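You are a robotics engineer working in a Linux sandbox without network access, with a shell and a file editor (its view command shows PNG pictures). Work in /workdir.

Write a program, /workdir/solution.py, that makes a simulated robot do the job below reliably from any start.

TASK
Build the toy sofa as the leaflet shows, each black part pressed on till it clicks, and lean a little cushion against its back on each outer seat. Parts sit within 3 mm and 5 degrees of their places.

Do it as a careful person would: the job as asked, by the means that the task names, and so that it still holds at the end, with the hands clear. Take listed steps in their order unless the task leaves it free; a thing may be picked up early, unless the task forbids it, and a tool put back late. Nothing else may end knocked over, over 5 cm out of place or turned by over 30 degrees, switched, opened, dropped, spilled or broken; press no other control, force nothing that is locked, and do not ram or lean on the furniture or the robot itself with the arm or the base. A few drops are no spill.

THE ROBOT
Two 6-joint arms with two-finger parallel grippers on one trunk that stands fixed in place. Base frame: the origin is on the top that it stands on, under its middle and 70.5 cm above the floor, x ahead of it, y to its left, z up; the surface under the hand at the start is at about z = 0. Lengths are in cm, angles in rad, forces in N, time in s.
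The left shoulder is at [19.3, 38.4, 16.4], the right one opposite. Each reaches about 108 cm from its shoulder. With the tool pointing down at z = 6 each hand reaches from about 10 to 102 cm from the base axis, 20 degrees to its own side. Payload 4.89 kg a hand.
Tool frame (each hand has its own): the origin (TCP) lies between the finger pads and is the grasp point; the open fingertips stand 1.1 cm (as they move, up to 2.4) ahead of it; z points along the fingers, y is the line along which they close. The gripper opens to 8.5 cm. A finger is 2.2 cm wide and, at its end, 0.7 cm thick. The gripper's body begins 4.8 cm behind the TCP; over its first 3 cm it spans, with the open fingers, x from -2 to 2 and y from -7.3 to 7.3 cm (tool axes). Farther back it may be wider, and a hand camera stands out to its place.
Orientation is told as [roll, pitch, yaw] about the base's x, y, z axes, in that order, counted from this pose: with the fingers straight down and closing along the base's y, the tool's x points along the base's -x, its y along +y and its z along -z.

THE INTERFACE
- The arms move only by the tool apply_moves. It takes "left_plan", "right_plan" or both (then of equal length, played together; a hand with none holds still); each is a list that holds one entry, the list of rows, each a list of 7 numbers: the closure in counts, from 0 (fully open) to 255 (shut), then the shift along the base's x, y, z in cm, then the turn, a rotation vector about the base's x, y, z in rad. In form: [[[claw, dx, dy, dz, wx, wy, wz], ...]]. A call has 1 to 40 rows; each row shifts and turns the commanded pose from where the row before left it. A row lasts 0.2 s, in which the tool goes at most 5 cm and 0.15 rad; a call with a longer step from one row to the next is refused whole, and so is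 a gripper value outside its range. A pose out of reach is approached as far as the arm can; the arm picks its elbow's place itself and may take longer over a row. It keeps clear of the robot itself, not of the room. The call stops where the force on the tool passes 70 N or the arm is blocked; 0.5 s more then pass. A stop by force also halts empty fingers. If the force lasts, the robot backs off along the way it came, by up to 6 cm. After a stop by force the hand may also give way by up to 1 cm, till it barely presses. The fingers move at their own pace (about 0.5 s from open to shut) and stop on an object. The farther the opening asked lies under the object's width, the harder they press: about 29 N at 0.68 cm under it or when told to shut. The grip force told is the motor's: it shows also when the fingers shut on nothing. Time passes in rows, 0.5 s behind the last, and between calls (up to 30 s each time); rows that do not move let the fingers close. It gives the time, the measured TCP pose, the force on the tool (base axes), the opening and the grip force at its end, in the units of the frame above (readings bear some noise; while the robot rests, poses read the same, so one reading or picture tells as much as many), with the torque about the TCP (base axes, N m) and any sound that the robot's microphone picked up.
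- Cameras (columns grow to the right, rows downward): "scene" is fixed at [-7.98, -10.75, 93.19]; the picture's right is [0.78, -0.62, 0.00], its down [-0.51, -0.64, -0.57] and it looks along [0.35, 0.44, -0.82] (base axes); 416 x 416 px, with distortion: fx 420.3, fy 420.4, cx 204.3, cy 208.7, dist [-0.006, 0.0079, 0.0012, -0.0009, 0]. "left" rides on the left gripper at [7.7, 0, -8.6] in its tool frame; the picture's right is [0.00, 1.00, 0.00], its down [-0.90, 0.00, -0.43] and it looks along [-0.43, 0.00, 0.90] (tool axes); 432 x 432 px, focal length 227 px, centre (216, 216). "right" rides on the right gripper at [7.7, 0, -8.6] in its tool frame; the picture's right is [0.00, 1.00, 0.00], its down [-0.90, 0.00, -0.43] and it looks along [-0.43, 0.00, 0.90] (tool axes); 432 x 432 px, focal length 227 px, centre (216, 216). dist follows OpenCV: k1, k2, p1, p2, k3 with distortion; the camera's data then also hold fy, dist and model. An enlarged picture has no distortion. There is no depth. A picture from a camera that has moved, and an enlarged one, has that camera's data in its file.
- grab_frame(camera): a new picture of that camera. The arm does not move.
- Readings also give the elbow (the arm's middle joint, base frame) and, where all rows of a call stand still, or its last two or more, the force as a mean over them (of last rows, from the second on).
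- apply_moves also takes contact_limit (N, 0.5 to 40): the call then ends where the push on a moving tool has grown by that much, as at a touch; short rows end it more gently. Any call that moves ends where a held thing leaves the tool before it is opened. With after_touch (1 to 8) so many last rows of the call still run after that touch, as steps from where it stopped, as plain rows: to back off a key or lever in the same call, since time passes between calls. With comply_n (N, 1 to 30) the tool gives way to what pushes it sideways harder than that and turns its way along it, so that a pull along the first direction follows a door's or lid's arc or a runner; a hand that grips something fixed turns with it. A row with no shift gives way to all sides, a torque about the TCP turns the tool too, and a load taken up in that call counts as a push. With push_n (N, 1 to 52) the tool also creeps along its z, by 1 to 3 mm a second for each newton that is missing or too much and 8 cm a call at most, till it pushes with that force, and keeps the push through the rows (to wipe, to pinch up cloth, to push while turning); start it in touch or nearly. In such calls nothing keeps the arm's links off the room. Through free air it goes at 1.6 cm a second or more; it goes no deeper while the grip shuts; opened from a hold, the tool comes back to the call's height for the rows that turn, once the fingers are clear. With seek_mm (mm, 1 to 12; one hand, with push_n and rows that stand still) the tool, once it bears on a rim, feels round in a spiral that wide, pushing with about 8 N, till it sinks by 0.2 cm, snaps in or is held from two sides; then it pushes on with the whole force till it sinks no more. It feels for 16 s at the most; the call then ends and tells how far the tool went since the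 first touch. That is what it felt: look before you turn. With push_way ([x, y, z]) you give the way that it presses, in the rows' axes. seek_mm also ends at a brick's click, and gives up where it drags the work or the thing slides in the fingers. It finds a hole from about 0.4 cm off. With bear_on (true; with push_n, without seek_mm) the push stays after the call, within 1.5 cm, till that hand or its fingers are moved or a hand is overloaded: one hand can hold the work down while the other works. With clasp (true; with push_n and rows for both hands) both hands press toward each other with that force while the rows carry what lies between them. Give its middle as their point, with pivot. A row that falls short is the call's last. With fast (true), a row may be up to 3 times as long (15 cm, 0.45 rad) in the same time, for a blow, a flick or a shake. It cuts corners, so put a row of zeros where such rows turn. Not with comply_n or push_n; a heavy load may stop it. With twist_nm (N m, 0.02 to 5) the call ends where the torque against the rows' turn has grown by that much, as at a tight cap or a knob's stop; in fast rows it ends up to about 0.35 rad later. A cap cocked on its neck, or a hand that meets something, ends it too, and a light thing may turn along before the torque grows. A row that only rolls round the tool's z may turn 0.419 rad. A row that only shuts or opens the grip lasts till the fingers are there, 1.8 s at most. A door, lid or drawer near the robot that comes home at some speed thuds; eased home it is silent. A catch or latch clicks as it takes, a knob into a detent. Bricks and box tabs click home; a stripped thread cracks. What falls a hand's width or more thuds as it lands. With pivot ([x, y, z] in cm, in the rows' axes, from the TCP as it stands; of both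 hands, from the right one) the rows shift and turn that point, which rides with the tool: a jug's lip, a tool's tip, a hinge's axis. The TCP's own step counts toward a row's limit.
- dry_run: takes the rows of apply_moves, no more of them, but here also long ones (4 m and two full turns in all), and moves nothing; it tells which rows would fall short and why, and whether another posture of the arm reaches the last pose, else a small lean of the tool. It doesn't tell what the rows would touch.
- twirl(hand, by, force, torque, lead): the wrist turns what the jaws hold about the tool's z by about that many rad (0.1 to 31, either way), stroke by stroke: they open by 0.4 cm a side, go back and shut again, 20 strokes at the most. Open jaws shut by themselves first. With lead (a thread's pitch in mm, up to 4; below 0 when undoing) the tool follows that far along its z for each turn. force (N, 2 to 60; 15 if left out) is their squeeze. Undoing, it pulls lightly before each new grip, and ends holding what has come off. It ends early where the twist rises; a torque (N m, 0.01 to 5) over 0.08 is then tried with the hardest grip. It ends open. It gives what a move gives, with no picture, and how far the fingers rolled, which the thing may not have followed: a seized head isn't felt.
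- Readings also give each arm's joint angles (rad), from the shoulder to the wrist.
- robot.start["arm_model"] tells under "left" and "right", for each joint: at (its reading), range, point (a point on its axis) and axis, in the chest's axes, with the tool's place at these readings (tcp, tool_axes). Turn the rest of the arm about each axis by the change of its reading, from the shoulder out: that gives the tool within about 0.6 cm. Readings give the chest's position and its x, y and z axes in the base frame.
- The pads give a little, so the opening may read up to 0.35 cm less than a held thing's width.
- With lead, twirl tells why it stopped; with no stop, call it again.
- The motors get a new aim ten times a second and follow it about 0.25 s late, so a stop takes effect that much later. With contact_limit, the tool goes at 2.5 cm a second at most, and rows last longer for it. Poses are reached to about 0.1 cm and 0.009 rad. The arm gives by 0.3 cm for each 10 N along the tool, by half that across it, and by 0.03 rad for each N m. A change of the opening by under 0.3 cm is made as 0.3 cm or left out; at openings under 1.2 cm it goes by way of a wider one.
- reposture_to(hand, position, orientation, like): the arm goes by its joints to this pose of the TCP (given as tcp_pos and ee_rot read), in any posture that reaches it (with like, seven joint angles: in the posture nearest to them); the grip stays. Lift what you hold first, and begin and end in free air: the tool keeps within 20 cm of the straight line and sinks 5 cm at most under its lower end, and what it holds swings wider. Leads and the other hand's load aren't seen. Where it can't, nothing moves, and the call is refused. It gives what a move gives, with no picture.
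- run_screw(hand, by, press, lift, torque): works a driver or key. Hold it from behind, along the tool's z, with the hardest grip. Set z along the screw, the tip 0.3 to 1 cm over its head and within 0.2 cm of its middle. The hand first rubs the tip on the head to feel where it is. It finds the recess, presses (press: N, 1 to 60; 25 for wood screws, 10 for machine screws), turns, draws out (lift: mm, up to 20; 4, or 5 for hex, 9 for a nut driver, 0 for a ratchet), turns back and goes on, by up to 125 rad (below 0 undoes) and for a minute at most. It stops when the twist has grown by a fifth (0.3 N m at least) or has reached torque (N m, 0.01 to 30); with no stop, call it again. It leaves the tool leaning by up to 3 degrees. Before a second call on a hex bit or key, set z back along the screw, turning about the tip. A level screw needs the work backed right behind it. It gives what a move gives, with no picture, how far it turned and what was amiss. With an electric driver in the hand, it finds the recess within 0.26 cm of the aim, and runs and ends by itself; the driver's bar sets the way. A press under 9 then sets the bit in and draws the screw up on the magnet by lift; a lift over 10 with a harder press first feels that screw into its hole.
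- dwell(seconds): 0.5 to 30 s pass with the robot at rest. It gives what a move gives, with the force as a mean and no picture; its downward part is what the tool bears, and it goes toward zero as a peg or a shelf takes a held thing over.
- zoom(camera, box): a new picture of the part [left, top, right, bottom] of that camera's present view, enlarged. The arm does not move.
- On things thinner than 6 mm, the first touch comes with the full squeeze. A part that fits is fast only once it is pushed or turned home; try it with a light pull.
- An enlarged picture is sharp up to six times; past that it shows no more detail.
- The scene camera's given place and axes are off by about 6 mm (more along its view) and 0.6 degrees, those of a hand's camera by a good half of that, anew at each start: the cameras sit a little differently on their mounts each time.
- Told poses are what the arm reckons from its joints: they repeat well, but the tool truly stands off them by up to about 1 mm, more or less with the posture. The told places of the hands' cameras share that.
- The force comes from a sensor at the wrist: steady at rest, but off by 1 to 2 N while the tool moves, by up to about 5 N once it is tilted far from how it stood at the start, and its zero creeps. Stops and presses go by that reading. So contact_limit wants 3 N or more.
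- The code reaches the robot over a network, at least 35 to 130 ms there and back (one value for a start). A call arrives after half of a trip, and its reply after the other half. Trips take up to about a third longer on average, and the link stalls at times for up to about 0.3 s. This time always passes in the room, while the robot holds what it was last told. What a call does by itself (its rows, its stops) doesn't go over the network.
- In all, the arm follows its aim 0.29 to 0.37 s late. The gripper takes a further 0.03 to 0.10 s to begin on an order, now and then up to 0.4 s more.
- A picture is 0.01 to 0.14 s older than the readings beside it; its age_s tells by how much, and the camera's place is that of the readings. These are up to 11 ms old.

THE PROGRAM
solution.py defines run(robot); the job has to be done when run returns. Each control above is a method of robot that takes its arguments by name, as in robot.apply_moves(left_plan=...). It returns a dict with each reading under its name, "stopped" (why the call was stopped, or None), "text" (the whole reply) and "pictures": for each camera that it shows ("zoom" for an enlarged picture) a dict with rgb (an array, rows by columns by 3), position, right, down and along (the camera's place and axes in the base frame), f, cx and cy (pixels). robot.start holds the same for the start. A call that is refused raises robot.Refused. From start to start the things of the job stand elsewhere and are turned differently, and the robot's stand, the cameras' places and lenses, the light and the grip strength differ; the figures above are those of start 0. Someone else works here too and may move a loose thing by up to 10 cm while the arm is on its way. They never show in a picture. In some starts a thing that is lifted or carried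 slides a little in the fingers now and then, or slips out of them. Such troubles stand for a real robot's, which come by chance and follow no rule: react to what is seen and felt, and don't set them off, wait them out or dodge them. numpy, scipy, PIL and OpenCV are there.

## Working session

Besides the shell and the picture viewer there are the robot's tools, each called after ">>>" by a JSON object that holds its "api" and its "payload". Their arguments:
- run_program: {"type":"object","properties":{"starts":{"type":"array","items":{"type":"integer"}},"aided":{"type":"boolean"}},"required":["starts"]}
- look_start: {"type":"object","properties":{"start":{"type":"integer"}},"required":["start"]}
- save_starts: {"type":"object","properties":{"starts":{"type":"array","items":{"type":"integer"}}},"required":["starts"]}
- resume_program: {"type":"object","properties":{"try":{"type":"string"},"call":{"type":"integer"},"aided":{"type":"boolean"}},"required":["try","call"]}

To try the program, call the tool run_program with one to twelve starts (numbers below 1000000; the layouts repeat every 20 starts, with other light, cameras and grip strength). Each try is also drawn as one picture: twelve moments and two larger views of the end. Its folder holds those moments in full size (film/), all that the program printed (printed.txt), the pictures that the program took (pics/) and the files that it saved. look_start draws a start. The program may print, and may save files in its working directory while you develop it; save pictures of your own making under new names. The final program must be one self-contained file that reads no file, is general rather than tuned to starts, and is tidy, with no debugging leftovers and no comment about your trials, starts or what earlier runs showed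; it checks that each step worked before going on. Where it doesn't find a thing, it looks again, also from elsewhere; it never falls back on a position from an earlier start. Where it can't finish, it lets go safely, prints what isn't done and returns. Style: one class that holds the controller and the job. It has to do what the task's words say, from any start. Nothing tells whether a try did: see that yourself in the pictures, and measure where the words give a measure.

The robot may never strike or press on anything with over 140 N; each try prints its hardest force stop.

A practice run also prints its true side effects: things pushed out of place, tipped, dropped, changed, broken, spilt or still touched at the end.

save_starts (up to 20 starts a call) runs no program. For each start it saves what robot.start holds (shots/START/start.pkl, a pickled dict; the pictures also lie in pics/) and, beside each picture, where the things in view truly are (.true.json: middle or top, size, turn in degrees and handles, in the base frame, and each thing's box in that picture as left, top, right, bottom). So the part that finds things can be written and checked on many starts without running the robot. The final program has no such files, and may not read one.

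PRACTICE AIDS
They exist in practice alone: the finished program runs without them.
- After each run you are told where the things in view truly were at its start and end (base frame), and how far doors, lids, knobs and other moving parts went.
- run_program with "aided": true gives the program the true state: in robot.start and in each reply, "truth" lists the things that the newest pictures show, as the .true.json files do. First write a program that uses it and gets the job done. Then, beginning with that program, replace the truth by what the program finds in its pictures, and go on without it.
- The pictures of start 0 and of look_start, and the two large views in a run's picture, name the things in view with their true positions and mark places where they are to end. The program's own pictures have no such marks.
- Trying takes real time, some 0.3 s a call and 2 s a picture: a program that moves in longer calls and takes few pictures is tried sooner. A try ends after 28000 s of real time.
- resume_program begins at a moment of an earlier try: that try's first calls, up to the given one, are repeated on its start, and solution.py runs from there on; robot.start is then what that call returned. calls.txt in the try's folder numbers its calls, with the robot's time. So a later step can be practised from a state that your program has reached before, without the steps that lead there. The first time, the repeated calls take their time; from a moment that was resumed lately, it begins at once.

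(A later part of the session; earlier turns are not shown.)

```bash
cd /workdir && sed -n 1,330p src/e_job.py
```

```text
    # ------------------------------------------------------------ the frame

    def frame_corners(self):
        return np.vstack([carry(place, CORNERS * (half + 0.8)) for place, half in boxes_of(self.frame)])

    def find_frame(self):
        """Looks over the table from high up till the frame shows."""
        views = []
        for hand, x, y in (("left", 30, 35), ("right", 32, 12), ("right", 32, -12), ("right", 44, 8),
                           ("left", 40, 30), ("right", 24, 2), ("right", 44, -16)):
            if self.travel(hand, facing_down((x, y, 38), pitch=0.1)):
                views.append(self.picture(hand))
            if len(views) < 3:
                continue
            frame = make_thing(FRAME, resting(FRAME, 2))
            found = sweep(frame, views, grid((12, -25), (52, 62), 0.6), np.arange(44) * np.pi / 44, probe=0.55)
            log("frame search", [(round(s, 2), p[:2, 3]) for s, p in found[:2]])  #DBG
            if found and found[0][0] > (0.8 if len(views) < 6 else 0.7):
                self.frame = make_thing(FRAME, found[0][1])
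                self.left_end = max(self.left_end, self.frame.pose[1, 3] + 38)
                self.mark_zone()
                return
        raise RuntimeError("the frame was not found")

    def place_frame(self, views, within):
        """Finds the frame anew, in any turn, within some distance of where it was; whether it showed."""
        centre = self.frame.pose[:2, 3]
        others = self.others(self.frame) if not self.held else bodies_of([self.held.part])
        yaws = np.arange(0, 2 * np.pi if self.frame.riders else np.pi, np.pi / 48)
        found = sweep(self.frame, views, grid(centre - within, centre + within, 0.5), yaws, others, probe=0.45)
        results = []
        for (_, place), turn in itertools.product(found[:2], (0, np.pi)):
            trial = make_thing(FRAME, place @ flat_pose(0, 0, 0, turn))
            trial.riders = self.frame.riders
            results.append(fit(trial, views, (1, 1, 0.4, 0.01, 0.01, 0.1), others, reach=0.8))
        log("place frame", [round(s, 2) for s, _ in found[:2]], [round(r.share, 2) for r in results])  #DBG
        best = max(results, key=lambda result: result.share, default=None)
        if best is None or best.share < 0.6:
            return False
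        self.frame.pose = flat_pose(*best.pose[:2, 3], FRAME.level, yaw_of(best.pose))
        return True

    def calibrate(self, hand):
        """Measures how a hand's camera sits on its mount, from pictures of the frame from four sides."""
        self.park(other_hand(hand), self.frame_corners())
        views, first = [], yaw_of(self.tool(hand) @ pose(rotation=FINGERS_DOWN))
        for quarter, distance, end in ((0, 32, 0), (1, 18, 1), (2, 28, 0), (3, 18, -1)):
            yaw = first + quarter * np.pi / 2
            points = carry(self.frame.pose, CORNERS * (4.5, 5.5, 1) + (7.5 * end, 0, 0) if end else CORNERS * (14, 8, 1))
            view = self.look(hand, points, distance, -0.3 * np.array([np.cos(yaw), np.sin(yaw)]), facing_down(UP, yaw))
            if view is None:
                continue
            views.append(view)
            if len(views) == 1 and not self.place_frame(views, 3 if not self.mount[other_hand(hand)].any() else 1.5):
                break
            result = fit(self.frame, views, (1, 1, 0.02, 0.002, 0.002, 0.1), reach=0.9, mount=self.mount[hand])
            self.frame.pose = flat_pose(*result.pose[:2, 3], FRAME.level, yaw_of(result.pose))
            log("calib", hand, result.share, result.pose[:3, 3], np.degrees(yaw_of(result.pose)), self.mount[hand][:3], np.degrees(self.mount[hand][3:]))  #DBG
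        shares = [fit(self.frame, [view], [1e-3] * 6, reach=0.2).share for view in views]
        log("calib shares", shares)  #DBG
        if len(views) < 2 or min(shares) < 0.5:
            self.mount[hand][:] = 0
            raise RuntimeError(f"the {hand} camera's pictures of the frame do not agree")

    def check_frame(self, view):
        """Measures the frame in a picture; None if too little of it shows, else whether it is about where it was."""
        others = self.others(self.frame)
        result = fit(self.frame, [view], (0.4, 0.4, 0.03, 0.003, 0.003, 0.04), others, reach=0.6)
        log("check frame", result.count, round(result.share, 2), (result.pose - self.frame.pose)[:3, 3], np.degrees(apart(result.pose, self.frame.pose)[1]), result.doubt[[0, 1, 5]])  #DBG
        if result.count < 45:
            return None
        if result.share > 0.6:
            self.frame.pose = flat_pose(*result.pose[:2, 3], FRAME.level, yaw_of(result.pose))
        return result.share > 0.6

    def measure_frame(self, hand, like=None):
        """Measures where the frame is now; if it has been moved, looks for it."""
        view = self.look(hand, self.frame_corners(), 27, like=like)
        if view is not None and self.check_frame(view):
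            return
        for slant in ((0, 0), (-0.3, 0.2), (0.2, -0.3)):
            view = self.look(hand, carry(self.frame.pose, CORNERS * (20, 17, 1)), 42, slant)
            if view is not None and self.place_frame([view], 12):
                self.mark_zone()
                view = self.look(hand, self.frame_corners(), 27, like=like)
                if view is not None and self.check_frame(view):
                    return
        raise RuntimeError("the frame does not show where it was")

    # ------------------------------------------------------------ loose parts and trays

    def wanted(self, kind):
        """How many parts of a kind should lie loose."""
        return PARTS[kind.name].count - sum(rider.kind is kind for rider, _ in self.frame.riders)

    def candidates(self, kind):
        """The likeliest loose parts of a kind."""
        return sorted((thing for thing in self.loose if thing.kind is kind), key=rank, reverse=True)[:self.wanted(kind)]

    def floor_under(self, position):
        """The level of what a loose part would lie on at this position, and how unsure that is."""
        def covers(place, half):
            return (np.abs(carry(inverse(place), position)) < half)[:2].all()

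        if covers(self.frame.pose, FRAME.half):
            on_seat = any(kind is SEAT and covers(place, SEAT.half + 0.5) for kind, place in bodies_of([self.frame]))
            return FRAME.level + PLATE_TOP + (2 * SEAT.half[2] if on_seat else 0.6), 0.6
        if any(covers(tray.pose, tray.kind.half) for tray in self.trays):
            return TRAY_FLOOR, 0.03
        return (0.0, 0.03) if len(self.trays) == 2 else (TRAY_FLOOR, 0.1)

    def take_stock(self, views, centre, reach):
        """Brings the list of loose parts up to date with what the views show round the centre."""
        spots = grid(centre[:2] - reach, centre[:2] + reach, 0.3)
        spots = spots[shown(views, np.c_[spots, np.full(len(spots), 2.0)])]
        kinds = [entry.kind for entry in PARTS.values() if self.wanted(entry.kind)]
        built = bodies_of([self.frame])
        found = find_parts(views, spots, kinds, built)
        on_sofa = box_distance(np.c_[spots, np.full(len(spots), FRAME.level)], [(self.frame.pose, FRAME.half)]) < 0
        found += find_parts(views, spots[on_sofa], kinds, built, floor=3.5)
        found = sorted([thing for thing in found if thing.score > 0.45], key=rank, reverse=True)
        rivals = [[other for other in found[:k] if overlap(thing, other)] for k, thing in enumerate(found)]
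        found = [thing for thing, better in zip(found, rivals) if len(better) < 3 and all(
            rank(other) < rank(thing) + 0.2 for other in better)]
        for thing in found:
            settle(thing, views, built, *self.floor_under(thing.pose[:3, 3]))
        unseen = [thing for thing in self.loose if (np.abs(thing.pose[:2, 3] - centre[:2]) > reach - 0.5).any()
                  or shown(views, carry(thing.pose, CORNERS * thing.kind.half)).mean() < 0.8]
        self.loose, fixed = [], [make_thing(kind, place) for kind, place in built]
        for thing in sorted([thing for thing in found if thing.score > thing.kind.finish.sure] + unseen, key=rank, reverse=True):
            if not any(overlap(thing, other) for other in self.loose + fixed):
                self.loose.append(thing)
        log("stock", centre[:2], *["%s%d(%.1f,%.1f,%.1f)%.2f" % (t.kind.name[:2], np.abs(t.pose[2, :3]).argmax(), *t.pose[:3, 3], t.score) for t in self.loose])  #DBG

    def find_tray(self, kind, views, contents, guess):
        """Finds a tray round the parts that are likely to lie in it; looks again if the views do not show it."""
        places = [thing.pose[:3, 3] for part in contents for thing in self.candidates(part)]
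        places = [tray.pose[:3, 3] for tray in self.trays if tray.kind is kind] or places + [guess]
        centre, tray = np.median(places, 0), make_thing(kind, resting(kind, 2))
        for reach, slant in ((8, None), (13, (0, 0)), (13, (-0.3, 0))):
            if slant is not None:
                view = self.look_with_any(centre + CORNERS * (20, 17, 0), 38, slant)
                views = views + ([view] if view is not None else [])
            spots = grid(centre[:2] - reach, centre[:2] + reach, 0.3)
            found = sweep(tray, views, spots, np.arange(100) * np.pi / 100, self.others(None))
            log("tray", [(round(s, 2), p[:2, 3], np.degrees(yaw_of(p))) for s, p in found[:2]])  #DBG
            if found and found[0][0] > 0.25:
                place = found[0][1]
                rails = sum((inverse(place) @ thing.pose)[0, 3] for thing in self.candidates(CUSHION)) + place[0, 0]
                tray.pose = place @ flat_pose(0, 0, 0, np.pi * (rails < 0))
                self.trays = [other for other in self.trays if other.kind is not kind] + [tray]
                self.left_end = max(self.left_end, carry(tray.pose, CORNERS * kind.half)[:, 1].max())
                return

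    def survey(self):
        """Looks at the table on both sides of the frame."""
        views, centres = [], np.array([[31, -22, 1], [22, 29, 1]]) + self.frame.pose[:3, 3] * (0, 1, 0)
        for centre, reach in zip(centres, ((20, 15), (22, 21))):
            for slant in ((-0.25, 0.15), (0.2, -0.2)):
                view = self.look_with_any(centre + CORNERS * (*reach, 0), 40, slant)
                views += [view] if view is not None else []
            if views:
                self.take_stock(views, centre, np.array(reach) + 4)
        self.find_tray(LONG_TRAY, views, [SEAT, CUSHION], centres[0])
        self.find_tray(WIDE_TRAY, views, [BACK, ROLL], centres[1])
        self.search(np.array([12, self.frame.pose[1, 3] + 20, 0]), [entry.kind for entry in PARTS.values()], views)

    def search(self, near, kinds, views=()):
        """Looks over the table, from a place outward, till no part of these kinds is missing."""
        cells = grid((-7, self.frame.pose[1, 3] - 36), (50, self.left_end + 7), 3)
        cells = np.c_[cells, np.full(len(cells), 2.0)]
        bases = np.array([shoulder_of(hand) for hand in HANDS] + [UP])[:, :2]
        cells = cells[np.linalg.norm(cells[:, None, :2] - bases, axis=2).min(1) > 9]
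        views = list(views)
        for _ in range(14):
            self.mark_zone()
            if views:
                cells = cells[~shown(views, cells[:, None] + ring(0, 4, 6)[0]).all(1)]
            if not len(cells) or all(len(self.candidates(kind)) >= self.wanted(kind) for kind in kinds):
                return
            cell = cells[np.linalg.norm(cells - near, axis=1).argmin()]
            distances = np.linalg.norm(cells - cell, axis=1)
            centre = cells[distances < 10].mean(0)
            cells = cells[distances > 5]
            log("search for", [k.name for k in kinds if len(self.candidates(k)) < self.wanted(k)], centre)  #DBG
            view = self.look_with_any(centre + CORNERS * (15, 15, 0), 36)
            if view is not None:
                views.append(view)
                self.take_stock([view], centre, np.array([17, 17]))

    def find_top(self, part, views):
        """Turns a part's pose so that its z points to its top, looking from the sides if need be."""
        level = [axis for axis in np.argsort(part.kind.half) if abs(part.pose[2, axis]) < 0.7]
        across = part.pose[:2, 2 if 2 in level else level[0]]
        plain = not part.kind.holes or part.kind is BACK and 2 not in level
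        part.pose, proof = right_way_up(part, views, self.others(part))
        for side in (0.6, -0.6):
            if proof < 0.5 and not plain:
                view = self.look_with_any(carry(part.pose, CORNERS * (part.kind.half + 2)), 24, side * across)
                views = views + ([view] if view is not None else [])
                part.pose, proof = right_way_up(part, views, self.others(part))
        log("inspected", part.kind.name, part.pose[:3, 3], "top", part.pose[:3, 2], "x", part.pose[:3, 0], "proof", proof, "score", part.score)  #DBG

    def inspect(self, kind, near=None):
        """A loose part of this kind, measured from close by; the one next to a place if that is given."""
        for slant in ((0, 0), (0, 0), (0.2, 0.1), (-0.2, -0.1), (0, 0.2)):
            if len(self.candidates(kind)) < (1 if near is None else self.wanted(kind)):
                self.search(self.frame.pose[:3, 3] if near is None else near, [kind])
            choices = self.candidates(kind)
            if not choices:
                break
            guess = choices[0] if near is None else min(choices, key=lambda thing: np.linalg.norm(thing.pose[:3, 3] - near))
            near = guess.pose[:3, 3]
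            view = self.look_with_any(carry(guess.pose, CORNERS * (kind.half + 3)), 22 + kind.half.max(), slant)
            self.loose = [thing for thing in self.loose if thing is not guess]
            if view is None:
                continue
            self.take_stock([view], near, np.array([6, 6]))
            for part in self.loose:
                if part.kind is kind and np.linalg.norm(part.pose[:3, 3] - near) < 2:
                    self.mark_zone()
                    self.find_top(part, [view])
                    return part
        raise RuntimeError(f"no loose {kind.name} was found")

    # ------------------------------------------------------------ choosing a grasp

    def strain(self, hand, tools):
        """How awkward each of these poses is for an arm; inf where it is out of reach."""
        angles = all_joints(hand, tools)
        costs = np.maximum(np.abs(angles[:, [2, 4]] - (1.7, 1.57)) - 0.6, 0).sum(1)
        costs += 0.03 * np.abs(angles - self.joints(hand)).sum(1) + self.curtain_cost(hand, angles)
        return np.where(np.isnan(costs), np.inf, costs)

    def grasp_table(self, part, places):
        """The cost of having a part at each of the places, in each hand, by each grasp."""
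        known, boxes = grasps(part.kind.name), self.obstacles(part)
        table = np.full((len(places), len(HANDS), len(known.tools)), np.inf, np.float32)
        for row, place in zip(table, places):
            costs = known.costs / 2 + grasp_costs(part.kind, place, boxes)
            free = np.isfinite(costs)
            for cells, hand in zip(row, HANDS):
                cells[free] = costs[free] + self.strain(hand, place @ known.tools[free])
        return table

    def free_places(self, part):
        """Poses in which a part could be set down, upright or lying, where the trays have the most room."""
        boxes = [box for box in self.obstacles(part) if box[0][2, 3] + box[1][2] > TRAY_FLOOR + 0.2]
        spots = np.vstack([carry(tray.pose, np.c_[grid((-8, -3), (9, 4), 1.5), np.zeros(60)]) for tray in self.trays]
                          + [np.zeros((0, 3))]) * (1, 1, 0)
        room = np.minimum(box_distance(spots + 2 * UP, boxes), 7)
        rotations = [] if part.kind is CUSHION else [np.eye(3)]
        if part.pose[2, 2] < 0.7 or not rotations:
            rotations += [resting(part.kind, part.kind.half[:2].argmin())[:3, :3]]
            rotations += [spin((np.pi, 0, 0)) @ rotations[-1]]
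        filling, places = box_spheres(part.kind.half), []
        for _ in range(3 if len(spots) else 0):
            spot = spots[room.argmax()]
            room = np.minimum(room, 0.7 * np.linalg.norm(spots - spot, axis=1))
            places += [flat_pose(*spot[:2], TRAY_FLOOR + height_of(part.kind, rotation), yaw) @ pose(rotation=rotation)
                       for rotation in rotations for yaw in np.arange(12) * np.pi / 6]
        return [place for place in places if (box_distance(carry(place, filling[:, :3]), boxes) - filling[:, 3]).min() > 1]

    def plans(self, part, targets):
        """Ways to take a part to one of the targets, or to a place where it is taken anew; the best first."""
        known, boxes = grasps(part.kind.name), self.obstacles(part)
        places, stops = [part.pose] + targets, self.free_places(part)
        table = self.grasp_table(part, places)
        table[1:] *= 1.8

        @functools.cache
        def resting_arm(hand, stop):
            tools = self.parking_places(hand, [part.pose[:3, 3], stop])
            return self.body(hand, joints_for(hand, tools[0]) if tools else None)

        @functools.cache
        def has_room(place, side, grasp):
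            tool = places[place] @ known.tools[grasp]
            tools = [tool, backed(tool, 1.5), backed(tool, 3.5), backed(tool, HOVER), shifted(tool, LIFT * UP)]
            other = resting_arm(HANDS[1 - side], tuple(places[place][:3, 3].round()))
            return self.is_clear(HANDS[side], tools, known.widths[grasp] + PLAY, boxes, other=other)

        routed = 0
        for _ in range(400):
            legs, cost = cheapest_legs(table, len(targets))
            if stops and cost > 2 * LEG_COST + 3:
                table, places, stops = np.vstack([table, self.grasp_table(part, stops)]), places + stops, []
                continue
            if not legs or routed == 16:
                return
            ends = [(place, side, grasp) for *both, side, grasp in legs for place in both]
            blocked = next((end for end in ends if not has_room(*end)), None)
            place, side, grasp = blocked or ends[1]
            table[place, side, known.families == known.families[grasp]] = np.inf
            if blocked:
                continue
            table[0, side, known.families == known.families[grasp]] += 0.3
            routed += 1
            plan = Record(hand=HANDS[side], target=places[place], grasp=known.tools[grasp], width=known.widths[grasp])
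            plan.cost = cost; plan.legs = len(legs)  #DBG
            take, leave = part.pose @ plan.grasp, plan.target @ plan.grasp
            way = self.route(plan.hand, joints_for(plan.hand, shifted(take, LIFT * UP)), shifted(leave, LIFT * UP),
                             plan.width, boxes, Record(part=part, in_tool=inverse(plan.grasp)),
                             resting_arm(HANDS[1 - side], tuple(plan.target[:3, 3].round())))
            if way is not None:
                plan.onward = [take, shifted(take, LIFT * UP)] + way + [leave]
                yield plan

    # ------------------------------------------------------------ taking and leaving parts

    def approach(self, part, targets):
        """Brings a hand over a part, with narrower margins if there is no other way; gives the plan."""
        for self.slack in (0.0, SLACK):
            for plan in self.plans(part, targets):
                self.park(other_hand(plan.hand), [part.pose[:3, 3], plan.target[:3, 3]])
                self.opening[plan.hand] = min(plan.width + 3, FULL_OPENING)
                if self.travel(plan.hand, backed(part.pose @ plan.grasp, HOVER), plan.onward):
                    return plan
        raise RuntimeError(f"no way was found to take the {part.kind.name}")

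    def grip(self, hand, part, grasp, width):
        """With the hand over a part: measures it once more, goes round it and shuts the fingers."""
        view = self.picture(hand, carry(part.pose, CORNERS * (part.kind.half + 1.5)))
        result = fit(part, [view], (0.3, 0.3, 0.05, 0.01, 0.01, 0.05), self.others(part), reach=0.5)
        log("hover", result.count, result.share, (result.pose - part.pose)[:3, 3], np.degrees(apart(result.pose, part.pose)[1]))  #DBG
        if result.share < 0.5:
            raise RuntimeError(f"the {part.kind.name} is no longer where it was")
        goal = result.pose @ grasp
        self.opening[hand] = min(width + PLAY, FULL_OPENING)
```

```bash
cd /workdir && sed -n 330,640p src/e_job.py; cat src/z_debug.py; cat x.py; cat build.py
```

```text
        self.opening[hand] = min(width + PLAY, FULL_OPENING)
        self.move(hand, backed(goal, 4.0), rest=2)
        stopped = self.follow(hand, line(self.tool(hand), goal, 0.5), rest=1, contact_limit=7)
        if stopped and apart(self.tool(hand), goal)[0] > 0.35:
            raise RuntimeError(f"the fingers touched something before they were round the {part.kind.name}")
        self.set_opening(hand, max(width - 1.0, 0))
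        log("gripped", self.width(hand), self.now[hand + "_finger_force"], self.now[hand + "_wrist_force"], (self.tool(hand) - goal)[:3, 3])  #DBG
        if not -0.55 < self.width(hand) - width < 0.3:
            raise RuntimeError(f"the fingers did not close on the {part.kind.name} as planned")
        in_tool = inverse(self.tool(hand)) @ result.pose
        self.held = Record(part=part, hand=hand, width=self.width(hand), origin=result.pose, gripped=in_tool,
                           in_tool=in_tool)
        self.held.first = in_tool  #DBG
        self.loose = [thing for thing in self.loose if thing is not part]

    def take(self, part, targets):
        """Picks a part up for one of the targets or for a place on the way; gives the plan."""
        plan = self.approach(part, targets)
        log("plan", plan.hand, "cost", plan.cost, "width", plan.width, "grasp", plan.grasp[:3, 3], plan.grasp[:3, 2], "tilts", tilt_of(part.pose @ plan.grasp), tilt_of(plan.target @ plan.grasp), "to", plan.target[:3, 3])  #DBG
        self.grip(plan.hand, part, plan.grasp, plan.width)
        self.lift()
        return plan

    def stand_up(self, part):
        """Stands a lying back up in a tray: one hand lifts it by its edges, and the other one takes it by its faces."""
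        self.take(part, [part.pose])
        giver, taker, boxes = self.held.hand, other_hand(self.held.hand), self.obstacles()
        in_tool, width = self.held.in_tool, 2 * BACK.half[1]
        away = np.sign(inverse(in_tool)[0, 3])
        grasp = facing_down((-away * BACK_ASIDE, 0, BACK.half[2] - 1.2), np.pi * (away < 0))
        places = np.array([place for place in self.free_places(part) if place[2, 2] > 0.9
                           and self.is_clear(taker, [place @ grasp], width + PLAY, boxes, other=MAST)])
        if not len(places):
            raise RuntimeError("there is no room to stand the back up")
        place = places[self.strain(taker, places @ grasp).argmin()]
        meetings = np.array([flat_pose(x, y, 24, yaw) @ pose(rotation=spin((lean, 0, 0))) for x, y, yaw, lean in
                             itertools.product((26, 34), (-10, 0, 10), np.arange(12) * np.pi / 6, (0.8, -0.8))])
        gives, takes = meetings @ inverse(in_tool), meetings @ grasp
        costs = self.strain(giver, gives) + self.strain(taker, takes) + np.where(tilt_of(gives) < STEEPEST, 0, np.inf)
        self.park(taker, meetings[:, :3, 3])
        if not any(self.is_clear(taker, [takes[k], backed(takes[k], HOVER)], width + 3, boxes,
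                                 other=self.body(giver, joints_for(giver, gives[k]))) and self.travel(giver, gives[k])
                   for k in np.argsort(costs)[:min(30, np.isfinite(costs).sum())]):
            raise RuntimeError("the hands find no place to meet")
        self.measure_hold()
        self.opening[taker] = width + 3
        log("meet", part.pose[:3, 3], part.pose[:3, 0], self.now[giver + "_wrist_force"], self.now[giver + "_wrist_torque"])  #DBG
        if not self.travel(taker, backed(part.pose @ grasp, HOVER), [part.pose @ grasp]):
            raise RuntimeError("the second hand does not get to the back")
        self.grip(taker, part, grasp, width)
        self.held.origin = place
        self.set_opening(giver, FULL_OPENING)
        self.move(giver, backed(self.tool(giver), HOVER))
        self.park(giver, [part.pose[:3, 3], place[:3, 3]])
        self.set_down(place)
        return place[:3, 3]

    def check_hold(self):
        if self.width(self.held.hand) < self.held.width - 0.6:
            raise RuntimeError(f"the {self.held.part.kind.name} slipped out of the fingers")

    def measure_hold(self):
        """Measures in a picture how the part sits between the fingers, since it may have slid."""
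        held = self.held
        tool, others = self.tool(held.hand), self.others(held.part)
        view = self.picture(held.hand, carry(held.part.pose, CORNERS * (held.part.kind.half + 1)))
        self.check_hold()
        held.part.pose = tool @ held.gripped
        down = unit(tool[2, 1] * tool[:3, 1] - UP)
        axes = np.stack([np.cross(tool[:3, 1], down), tool[:3, 1], down], 1)
        firm, slid = (fit(held.part, [view], (aside, 0.08, sag, 0.01, pitch, 0.01), others, reach, axes)
                      for aside, sag, pitch, reach in ((0.12, 0.2, 0.012, 0.35), (0.2, 0.7, 0.025, 1.0)))
        if slid.share > max(firm.share + 0.15, 0.7):
            held.in_tool = held.gripped = inverse(tool) @ slid.pose
        elif firm.share > 0.5:
            held.in_tool = inverse(tool) @ firm.pose
        held.part.pose = tool @ held.in_tool
        log("in hand", firm.count, round(firm.share, 2), round(slid.share, 2), (held.in_tool - held.first)[:3, 3], np.degrees(apart(held.in_tool, held.first)[1]), self.width(held.hand))  #DBG

    def height_over(self, target):
        return (self.held.part.pose - target)[2, 3]

    def lift(self):
        self.move(self.held.hand, shifted(self.tool(self.held.hand), LIFT * UP), step=1.0)
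        self.check_hold()

    def lower(self, target, limit=5.0, beyond=0.3):
        """Lowers the held part to its target till it touches; gives how far above the target it is then."""
        hand, goal = self.held.hand, target @ inverse(self.held.in_tool)
        self.move(hand, shifted(goal, 1.8 * UP), rest=2)
        stopped = self.follow(hand, line(self.tool(hand), shifted(goal, -beyond * UP), 0.2), rest=1, contact_limit=limit)
        self.check_hold()
        log("lowered", (self.tool(hand) - goal)[:3, 3], self.now[hand + "_wrist_force"], stopped)  #DBG
        return self.height_over(target)

    def let_go(self):
        """Opens the fingers a little and draws them back."""
        held, self.held = self.held, None
        self.set_opening(held.hand, held.width + PLAY)
        self.move(held.hand, backed(self.tool(held.hand), HOVER - 1), step=1.0)

    def carry_over(self, target):
        hand = self.held.hand
        if not self.travel(hand, shifted(target @ inverse(self.held.in_tool), LIFT * UP)):
            raise RuntimeError(f"no way was found to carry the {self.held.part.kind.name}")
        self.check_hold()

    def set_down(self, target):
        """Sets the held part down in a tray or on the table."""
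        part, hand = self.held.part, self.held.hand
        self.carry_over(target)
        self.measure_hold()
        if self.lower(target, 4.0, 0.8) > 0.7:
            raise RuntimeError(f"something lies where the {part.kind.name} was to be set down")
        self.let_go()
        part.pose = target
        self.loose.append(part)

    def bring(self, seat):
        """Brings the held part over its seat on the frame, measuring both on the way; gives its target."""
        hand = self.held.hand
        self.measure_frame(hand, like=self.frame.pose @ seat @ inverse(self.held.in_tool))
        self.measure_hold()
        for _ in range(3):
            self.carry_over(self.frame.pose @ seat)
            self.measure_hold()
            before = self.frame.pose
            if self.check_frame(self.picture(hand, self.frame_corners())) is False:
                self.measure_frame(hand)
            elif apart(self.frame.pose @ seat, before @ seat)[0] < 0.6:
                return self.frame.pose @ seat
        raise RuntimeError("the frame does not hold still")

    def press(self, hand, part, seat):
        """Presses on a part with the shut fingers till it clicks."""
        target = self.frame.pose @ seat
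        top = carry(target, (0, 0, part.kind.half[2]))
        self.opening[hand] = 0.0
        for x in part.kind.press_at:
            spot = top + x * target[:3, 0]
            tools = [facing_down(UP, yaw_of(target) + k * np.pi / 2, pitch) for pitch in (0, 0.2, -0.2) for k in range(4)]
            tools = [pose(spot - tip_reach(0) * tool[:3, 2], tool[:3, :3]) for tool in tools]
            tools.sort(key=lambda tool: apart(tool, self.tool(hand))[1] + 8 * tilt_of(tool))
            if not any(self.is_clear(hand, [shifted(tool, 0.3 * UP)], 0, self.obstacles())
                       and self.travel(hand, shifted(tool, 3.5 * UP), [tool]) for tool in tools):
                continue
            start = self.tool(hand)
            self.follow(hand, line(start, shifted(start, -4.0 * UP), 0.3), contact_limit=5)
            log("press touch", self.tool(hand)[2, 3] - start[2, 3] + 3.5)  #DBG
            for force in (15, 25, 35, 45, 52):
                if "snap" not in self.heard:
                    self.follow(hand, [], rest=5, push_n=force, push_way=[0, 0, -1])
                    log("press", force, self.tool(hand)[2, 3] - start[2, 3] + 3.5, self.now[hand + "_wrist_force"], self.heard)  #DBG
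            self.move(hand, start, step=1.0)
            if "snap" in self.heard:
                return True
        return False

    def push_on(self, seat):
        """Sets the held black part on its pegs and presses it home."""
        part, hand = self.held.part, self.held.hand
        target = self.bring(seat)
        self.heard = ""
        if 0.6 < self.lower(target, 8.0) < 2.0:
            self.follow(hand, [], rest=4, push_n=15, push_way=[0, 0, -1], seek_mm=5)
            log("seek", (self.tool(hand) @ self.held.in_tool - target)[:3, 3], [l[:200] for l in self.now["text"].splitlines() if "since" in l or "first touch" in l])  #DBG
        if "snap" not in self.heard and self.height_over(target) < 0.7:
            self.follow(hand, [], rest=4, push_n=18, push_way=[0, 0, -1])
            log("pushed", (self.tool(hand) @ self.held.in_tool - target)[:3, 3], self.now[hand + "_wrist_force"])  #DBG
        if "snap" not in self.heard and not -1.0 < self.height_over(target) < 0.7:
            raise RuntimeError(f"the {part.kind.name} does not go onto its pegs")
        self.let_go()
        self.frame.riders.append((part, seat))
        clicked = False
        try:
            clicked = "snap" in self.heard or self.press(hand, part, seat)
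        finally:
            if not clicked:
                self.loose.append(self.frame.riders.pop()[0])
        if not clicked:
            raise RuntimeError(f"the {part.kind.name} did not click")

    def lean_on(self, seat):
        """Stands the held cushion on a seat, against the back."""
        part, hand = self.held.part, self.held.hand
        for _ in range(3):
            if self.lower(self.bring(seat), 3.0) < 0.6:
                self.let_go()
                self.frame.riders.append((part, seat))
                return self.check_cushions(hand)
            self.lift()
        raise RuntimeError("the cushion does not come down onto its seat")

    def check_cushions(self, hand):
        """Looks whether the cushions lean in their places; one that does not counts as loose again."""
        self.measure_frame(hand)
        view = self.look(hand, self.frame_corners(), 24, -0.5 * self.frame.pose[:2, 1])
        view = self.picture(hand, self.frame_corners()) if view is None else view
        for rider, seat in [entry for entry in self.frame.riders if entry[0].kind is CUSHION]:
            rider.pose = self.frame.pose @ seat
            others = [body for body in bodies_of([self.frame]) if body[0] is not CUSHION]
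            result = fit(rider, [view], (0.4, 0.3, 0.1, 0.1, 0.1, 0.1), others, reach=0.7)
            shift, turn = apart(result.pose, rider.pose)
            log("cushion", result.count, result.share, (inverse(self.frame.pose) @ result.pose)[:3, 3], "lean", np.degrees(levelled(result.pose)[1]), shift, np.degrees(turn))  #DBG
            if result.share < 0.55 or shift > 0.5 or turn > 0.2:
                self.frame.riders = [entry for entry in self.frame.riders if entry[0] is not rider]
                self.loose.append(rider)

    # ------------------------------------------------------------ the job

    def withdraw(self, hand):
        """Draws an empty hand back from whatever it is close to."""
        if self.now[hand + "_finger_force"] > 5 and self.width(hand) > 0.5:
            self.set_opening(hand, self.width(hand) + PLAY)
        if self.tool(hand)[2, 3] < 14 or apart(*map(self.tool, HANDS))[0] < 16:
            self.follow(hand, line(self.tool(hand), backed(self.tool(hand), 4.0), 1.0), rest=1, contact_limit=20)

    def free_hands(self):
        """After a mishap: puts a held part back and draws the hands back; gives where that part should be."""
        held = self.held
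        if held:
            self.withdraw(other_hand(held.hand))
            try:
                self.check_hold()
                self.lift()
                self.set_down(held.origin)
            except self.mishaps:
                tool = self.tool(held.hand)
                if self.held and self.width(held.hand) > held.width - 0.6:
                    self.follow(held.hand, line(tool, shifted(tool, -tool[2, 3] * UP), 0.5), contact_limit=4)
                self.held = None
        for hand in HANDS:
            self.withdraw(hand)
        return held.part.pose[:3, 3] if held else None

    def get_bearings(self):
        """Finds the frame, the trays and the loose parts, and measures the cameras' mounts on the way."""
        if self.frame and self.frame.riders:
            self.measure_frame(HANDS[int(self.frame.pose[1, 3] > 15)])
        else:
            self.find_frame()
        for hand in HANDS:
            if not self.mount[hand].any():
                self.calibrate(hand)
        self.survey()

    def open_steps(self):
        taken = [seat for _, seat in self.frame.riders] if self.frame else []
        return [step for step in STEPS if not any(seat is other for seat in step.seats for other in taken)]

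    def do_step(self, step, near):
        """Takes a part to its seat, or to a tray if it has to be turned first; gives where it is then if still loose."""
        self.slack = 0.0
        part = self.inspect(step.kind, near)
        if part.kind is BACK and part.pose[2, 2] < 0.6:
            return self.stand_up(part)
        targets = [self.frame.pose @ seat for seat in step.seats]
        plan = self.take(part, targets)
        for seat, target in zip(step.seats, targets):
            if target is plan.target:
                return (self.lean_on if step.kind is CUSHION else self.push_on)(seat)
        self.set_down(plan.target)
        return plan.target[:3, 3]

    def work(self):
        """Goes through the steps in their order; after mishaps it takes its bearings anew."""
        near, lost, tries = None, True, collections.Counter()
        near, lost = resumed_at(self)  #DBG
        while self.open_steps():
            step = self.open_steps()[0]
            tries[step.name] += 1
            if tries[step.name] > 10:
                return
            try:
                if lost:
                    self.get_bearings()
                    lost = False
                checkpoint(self, step.name, near)  #DBG
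                near = self.do_step(step, near)
            except self.mishaps as mishap:
                print(f"Trying the {step.name} anew: {mishap}.")
                log("MISHAP", str(mishap)[:200], "" if type(mishap) is RuntimeError else traceback.format_exc())  #DBG
                if _D.strict: raise  #DBG
                near = self.free_hands()
                lost = lost or tries[step.name] % 3 == 0

    def build(self):
        try:
            for hand in HANDS:
                tool = self.tool(hand)
                if RESUME: break  #DBG
                self.follow(hand, line(tool, shifted(tool, (-3, 0, max(38 - tool[2, 3], 0)))), rest=1)
            self.work()
        finally:
            undone = ", ".join(step.name for step in self.open_steps())
            print(f"Not done: {undone}." if undone else "The sofa is built.")
            log("RESULT", undone or "built")  #DBG
            self.free_hands()
            for hand in HANDS if self.frame else ():
                self.park(hand, self.frame_corners())


def run(robot):
    return debug_run(robot)  #DBG
    SofaBuilder(robot).build()
import pickle, traceback, os, time  #DBG
np.set_printoptions(precision=2, suppress=True, linewidth=200, legacy="1.25")  #DBG
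_D = Record(log=None, pics=[], calls=0, b=None, strict=False)  #DBG
def log(*a):  #DBG
    if _D.log: print("[%d %.0fs]" % (_D.calls, _D.b.now.get("t", 0)), *[round(float(x), 3) if isinstance(x, (float, np.floating)) else x for x in a], file=_D.log, flush=True)  #DBG
def trace(b, hand, reply, options):  #DBG
    if reply["stopped"] and "contact_limit" not in options or reply.get("heard"): log("  >", str(reply["stopped"])[:110], reply.get("heard"), b.joints(hand) if "blocked" in str(reply["stopped"]) else "")  #DBG
    for l in reply["text"].splitlines():  #DBG
        if "leant" in l or "struck" in l or "touch" in l and "arm" in l: log("  !!", l[:120], b.joints(hand))  #DBG
def keep_picture(*a):  #DBG
    _D.pics.append((_D.calls,) + tuple(np.array(x) if isinstance(x, np.ndarray) else x for x in a))  #DBG
def state_of(b):  #DBG
    t = lambda x: (x.kind.name, x.pose, x.score)  #DBG
    return dict(opening=dict(b.opening), mount={h: m.copy() for h, m in b.mount.items()}, frame=t(b.frame), riders=[(t(r), s) for r, s in b.frame.riders], trays=[t(x) for x in b.trays], loose=[t(x) for x in b.loose], zone=b.zone, left_end=b.left_end)  #DBG
def restore(b, s):  #DBG
    K = {k.name: k for k in (FRAME, SEAT, ARM, BACK, ROLL, CUSHION, LONG_TRAY, WIDE_TRAY)}  #DBG
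    t = lambda x: make_thing(K[x[0]], x[1], x[2])  #DBG
    b.opening, b.mount, b.frame, b.trays, b.loose, b.zone, b.left_end = s["opening"], s["mount"], t(s["frame"]), [t(x) for x in s["trays"]], [t(x) for x in s["loose"]], s["zone"], s["left_end"]  #DBG
    same = lambda r, p: min((q for st in STEPS if st.kind.name == r[0] for q in st.seats), key=lambda q: np.abs(q - p).sum())  #DBG
    b.frame.riders = [(t(r), same(r, p)) for r, p in s["riders"]]  #DBG
def resumed_at(b):  #DBG
    return (pickle.loads(RESUME[1]).get("near"), False) if RESUME else (None, True)  #DBG
def checkpoint(b, name, near=None):  #DBG
    log("=====", name); pickle.dump(dict(state_of(b), near=near), open("state_%d.pkl" % _D.calls, "wb"))  #DBG
class Counting:  #DBG
    def __init__(self, robot): self._r = robot; self.start = robot.start; self.Refused = robot.Refused  #DBG
    def __getattr__(self, name):  #DBG
        f = getattr(self._r, name)  #DBG
        def g(**k):  #DBG
            _D.calls += 1; return f(**k)  #DBG
        return g  #DBG
def debug_run(robot):  #DBG
    b = _D.b = SofaBuilder(Counting(robot)); _D.log = open("log.txt", "w"); _D.pics = []; _D.calls = 0; t0 = time.process_time()  #DBG
    try:  #DBG
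        if RESUME:  #DBG
            restore(b, pickle.loads(RESUME[1])); _D.calls = RESUME[0]  #DBG
            b.now.update(robot.dwell(seconds=0.5))  #DBG
            resumed(b)  #DBG
        else: b.build()  #DBG
    except Exception:  #DBG
        log(traceback.format_exc()); print(traceback.format_exc()[-400:])  #DBG
    log("end; cpu", time.process_time() - t0, "pics", len(_D.pics))  #DBG
    pickle.dump(_D.pics, open("pics.pkl", "wb")); _D.log.close()  #DBG
def resumed(b):  #DBG
    b.build()  #DBG
RESUME = None  #DBG
def resumed(b):
    plain=SofaBuilder.bring; rng=np.random.default_rng(SEED)
    def bring(self,seat):
        held=self.held; todo=DROPS.get(held.part.kind.name)
        if not todo: return plain(self,seat)
        share,high,tilt=todo.pop(0); h=held.hand; t=self.tool(h); goal=self.frame.pose@seat@inverse(held.in_tool)
        if share>0:
            way=self.route(h,self.joints(h),shifted(goal,high*UP),self.width(h),self.obstacles(),held); self.follow(h,way[:max(1,int(len(way)*share))],rest=1)
        else: self.move(h,shifted(t,(high-LIFT)*UP))
        t=self.tool(h); self.move(h,pose(t[:3,3],spin(held.part.pose[:3,0]*tilt)@t[:3,:3]))
        o=self.opening[h]; log('DROP',held.part.kind.name,held.part.pose[:3,3]); self.set_opening(h,held.width+2); self.set_opening(h,o)
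        raise RuntimeError('dropped on purpose')
    SofaBuilder.bring=bring; b.build()
SEED=0; DROPS={'back':[(0,7,.35)],'head roll':[(.5,6,0)],'cushion':[(0,6,0),(.5,6,0)]}
import sys,glob,re
src=''.join(open(f).read() for f in sorted(glob.glob('src/*.py')))
a=sys.argv[1:]
if a[:1]==['final']:
    src=''.join(l for l in src.splitlines(True) if '#DBG' not in l)
elif a:   # try-dir call [extra file]
    src+='RESUME = (%s, %r)\n'%(a[1],open(glob.glob(f'runs/{a[0]}/state_{a[1]}.pkl')[0],'rb').read())
    if a[2:]: src+=open(a[2]).read()
compile(src,'solution.py','exec'); open('solution.py','w').write(src); print(len(src.splitlines()),'lines')
```

```bash
cd /workdir && ls runs | tail -8; cat dev.py | head -80; cat t16.py; cat lg.sh; ./lg.sh 018_start9 222 270 220 | head -60
```

```text
015_start5
015_start6
015_start7
015_start8
015_start9
016_start8
017_start7
018_start9
import pickle,time,sys,glob
for f in sorted(glob.glob('src/*.py')):
    if 'e_job' in f: continue
    exec(compile(open(f).read()+(open('src/e_job.py').read() if 'd_motion' in f else ''),f,'exec'))
np.set_printoptions(precision=2,suppress=True,linewidth=170)
from mont import mont
from util import gam
KIND={'seat':SEAT,'arm':ARM,'back':BACK,'roll':ROLL,'cushion':CUSHION,'frame':FRAME,'seats':LONG_TRAY,'arms':WIDE_TRAY}
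def true_thing(t):
    k=KIND.get(t['name'].split()[-1])
    if k is None or 'centre' not in t: return None
    c=np.array(t['centre'],float); y=np.radians(t['yaw'])
    if k is FRAME: P=flat_pose(c[0],c[1],1.6,y)
    elif k is LONG_TRAY: P=flat_pose(c[0],c[1],1.4,y+np.pi/2)
    elif k is WIDE_TRAY: P=flat_pose(c[0],c[1],1.2,y)
    elif k is BACK: P=flat_pose(c[0],c[1],c[2]-.4,y)
    elif k is ARM and t['tilt']>45: P=flat_pose(*c,y)@pose((0,0,0),spin([0,np.pi/2,0]))
    else: P=flat_pose(*c,y)
    return make_thing(k,P)
def load(n,mounts=None):
    d=pickle.load(open(f'data/{n}.pkl','rb')); V=[]
    for s in d['shots']:
        v=make_view(s['data'],s['hand'],s['tool'],s['width'],np.zeros(6) if mounts is None else mounts[s['hand']],s['spheres']); v.tag=s['tag']; v.rgb=s['data']['rgb']; V.append(v)
    return V,[x for x in map(true_thing,d['truth']) if x is not None]
def draw(v,things,scale=1,others=()):
    im=gam(v.rgb[:,:,::-1].copy(),.65); im[np.isnan(v.image[...,0])]//=2
    im=cv2.resize(im,None,fx=scale,fy=scale,interpolation=cv2.INTER_CUBIC)
    for t in things:
        for _,P,*_ in visible_edges(t,t.pose,v.pose[:3,3],others,True):
            for u in project(v,P):
                if np.abs(u).max()<2000: cv2.circle(im,tuple(np.round((u+.5)*scale-.5).astype(int).tolist()),1 if scale>1 or v.f>300 else 0,(0,0,255),-1)
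    return im
def yaw_err(a,b):
    R=a[:3,:3].T@b[:3,:3]; return min(apart(pose((0,0,0),R@Q),np.eye(4))[1] for Q in QUARTER_TURNS)
class Stub:
    Refused=ValueError
    def __init__(s): s.start={}
def offline(n):
    b=SofaBuilder(Stub()); d=pickle.load(open(f'data/{n}.pkl','rb')); T=[x for x in map(true_thing,d['truth']) if x is not None]
    for h,y in (('left',35),('right',-35)):
        q=joints_for(h,facing_down((31,y,45))); b.now[h+'_joint angles']=np.insert(q,2,0); b.now[h+'_tcp_pos']=[31,y,45]; b.now[h+'_ee_rot']=[0,0,0]; b.now[h+'_grip_width']=8.5
    b.frame=[t for t in T if t.kind is FRAME][0]; b.trays=[t for t in T if t.kind.rim]; b.loose=[t for t in T if t.kind.finish is not WOOD]
    b.left_end=max(42,max(carry(t.pose,CORNERS*t.kind.half)[:,1].max() for t in b.trays)); b.mark_zone(); return b
def load_pics(run):
    V=[]
    for c,data,h,tool,w,m,sp in pickle.load(open(f'runs/{run}/pics.pkl','rb')):
        v=make_view(data,h,tool,w,m,sp); v.rgb=data['rgb']; v.call=c; v.width=w; V.append(v)
    return V
def show(run,lo,hi,name='v/a.png',cols=4,size=400):
    V=[v for v in load_pics(run) if lo<=v.call<=hi]; ims=[]
    for v in V:
        im=cv2.resize(gam(v.rgb[:,:,::-1].copy(),.65),(size,size),interpolation=cv2.INTER_AREA); cv2.putText(im,'%d %s'%(v.call,v.hand),(4,16),0,.55,(0,0,255),1); ims.append(im)
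    while len(ims)%cols: ims.append(ims[0]*0)
    cv2.imwrite(name,np.vstack([np.hstack(ims[k:k+cols]) for k in range(0,len(ims),cols)])); return V
def from_state(run,call):
    b=offline(0); restore(b,pickle.load(open(f'runs/{run}/state_{call}.pkl','rb'))); return b
STEPS_=[(s.name,s.kind,s.seats) for s in STEPS]
exec(open('dev.py').read())
run=sys.argv[1]; calls=list(map(int,sys.argv[2].split(','))); at=np.array([*map(float,sys.argv[3].split(',')),1.5])
V=[v for v in load_pics(run) if v.call in calls]; print([v.call for v in V])
spots=grid(at[:2]-4,at[:2]+4,.3); F=find_parts(V,spots,[SEAT,ARM]); F.sort(key=rank,reverse=True); ims=[]
for t in F[:6]:
    s=t.score; p=t.pose[:3,3].copy(); settle(t,V,[],.5,.1); print(t.kind.name,np.abs(t.pose[2,:3]).argmax(),p,'%.2f'%s,'->',t.pose[:3,3],'%.2f'%t.score,'%.2f'%fit(t,V,[1e-3]*6,reach=.2).share)
for v in V:
  for t in [None]+F[:2]:
    im=draw(v,[t] if t else [],4); u=(project(v,at)*4).astype(int); r=int(4*5.5*v.f/np.linalg.norm(v.pose[:3,3]-at)); im=cv2.copyMakeBorder(im,r,r,r,r,0)[u[1]:u[1]+2*r,u[0]:u[0]+2*r]; ims.append(cv2.resize(im,(330,330)))
cv2.imwrite('v/a.png',np.vstack([np.hstack(ims[k:k+3]) for k in range(0,len(ims),3)]))
#!/bin/bash
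# lg.sh RUN lo hi : compact log
awk -v lo=${2:-0} -v hi=${3:-99999} '{n=substr($1,2)+0; if(n>=lo&&n<=hi) print}' runs/$1/log.txt | sed 's/stopped in row.*force on the tool changed.*/TOUCH/; s/stopped in row [0-9]* ([a-z]* hand): //; s/the commanded pose is now.\{0,3\}//; s/the [a-z]* tool went since the first touch://; s/  */ /g' | cut -c1-${4:-170}
[222 408s] ===== back
[225 412s] stock [34. 34.31] ba2(34.0,34.3,3.8)1.00 he2(25.1,33.0,1.7)0.96 cu2(46.9,-11.5,2.8)0.94 cu2(47.4,-18.9,2.8)0.91 cu2(47.2,49.4,2.8)0.58
[225 412s] inspected back [33.99 34.34 3.8 ] top [0. 0. 1.] x [ 0.15 -0.99 0. ] proof 0.0 score 0.998
[229 424s] plan right cost 1.828 width 2.2 grasp [-0. 0. 2.07] [ 0. 0. -1.] tilts 0.0 0.0 to [28.18 6.05 5.7 ]
[230 424s] hover 96.2 0.944 [ 0.05 -0.08 -0.01] 0.204
[233 430s] gripped 2.18 28.9 [0.2, -0.9, 0.1] [0.04 0.03 0.11]
[236 435s] DROP back [34.8 34.39 10.91]
[238 438s] MISHAP dropped on purpose 
[239 440s] ===== back
[239 440s] search for ['back'] [35. 33. 2.]
[242 443s] stock [35. 33.] cu2(46.9,-11.5,2.8)0.94 cu2(47.4,-18.9,2.8)0.91 he2(25.2,33.0,1.7)0.89 ba1(39.6,34.6,1.1)0.65
[247 455s] stock [39.57 34.59] cu2(46.9,-11.5,2.8)0.94 cu2(47.4,-18.9,2.8)0.91 he2(25.2,33.0,1.7)0.89 ba1(39.5,34.6,1.1)0.67
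[253 468s] inspected back [39.52 34.65 1.1 ] top [-0.99 -0.15 -0. ] x [-0.15 0.99 -0. ] proof -0.147 score 0.673
[257 479s] plan right cost 6.25 width 6.6 grasp [-4.5 -1.53 0. ] [0. 1. 0.] tilts 0.0 0.0 to [39.52 34.65 1.1 ]
[258 479s] hover 95.8 0.714 [ 0.04 0. -0. ] 0.239
[261 484s] gripped 6.9 31.6 [0.6, -0.5, 0.7] [0.04 0.07 0.02]
[261 484s] MISHAP the fingers did not close on the back as planned 
[263 488s] ===== back
[266 492s] stock [39.52 34.65] cu2(46.9,-11.5,2.8)0.94 cu2(47.4,-18.9,2.8)0.91 he2(25.2,33.0,1.7)0.89 ba1(39.6,34.6,1.1)0.69
```

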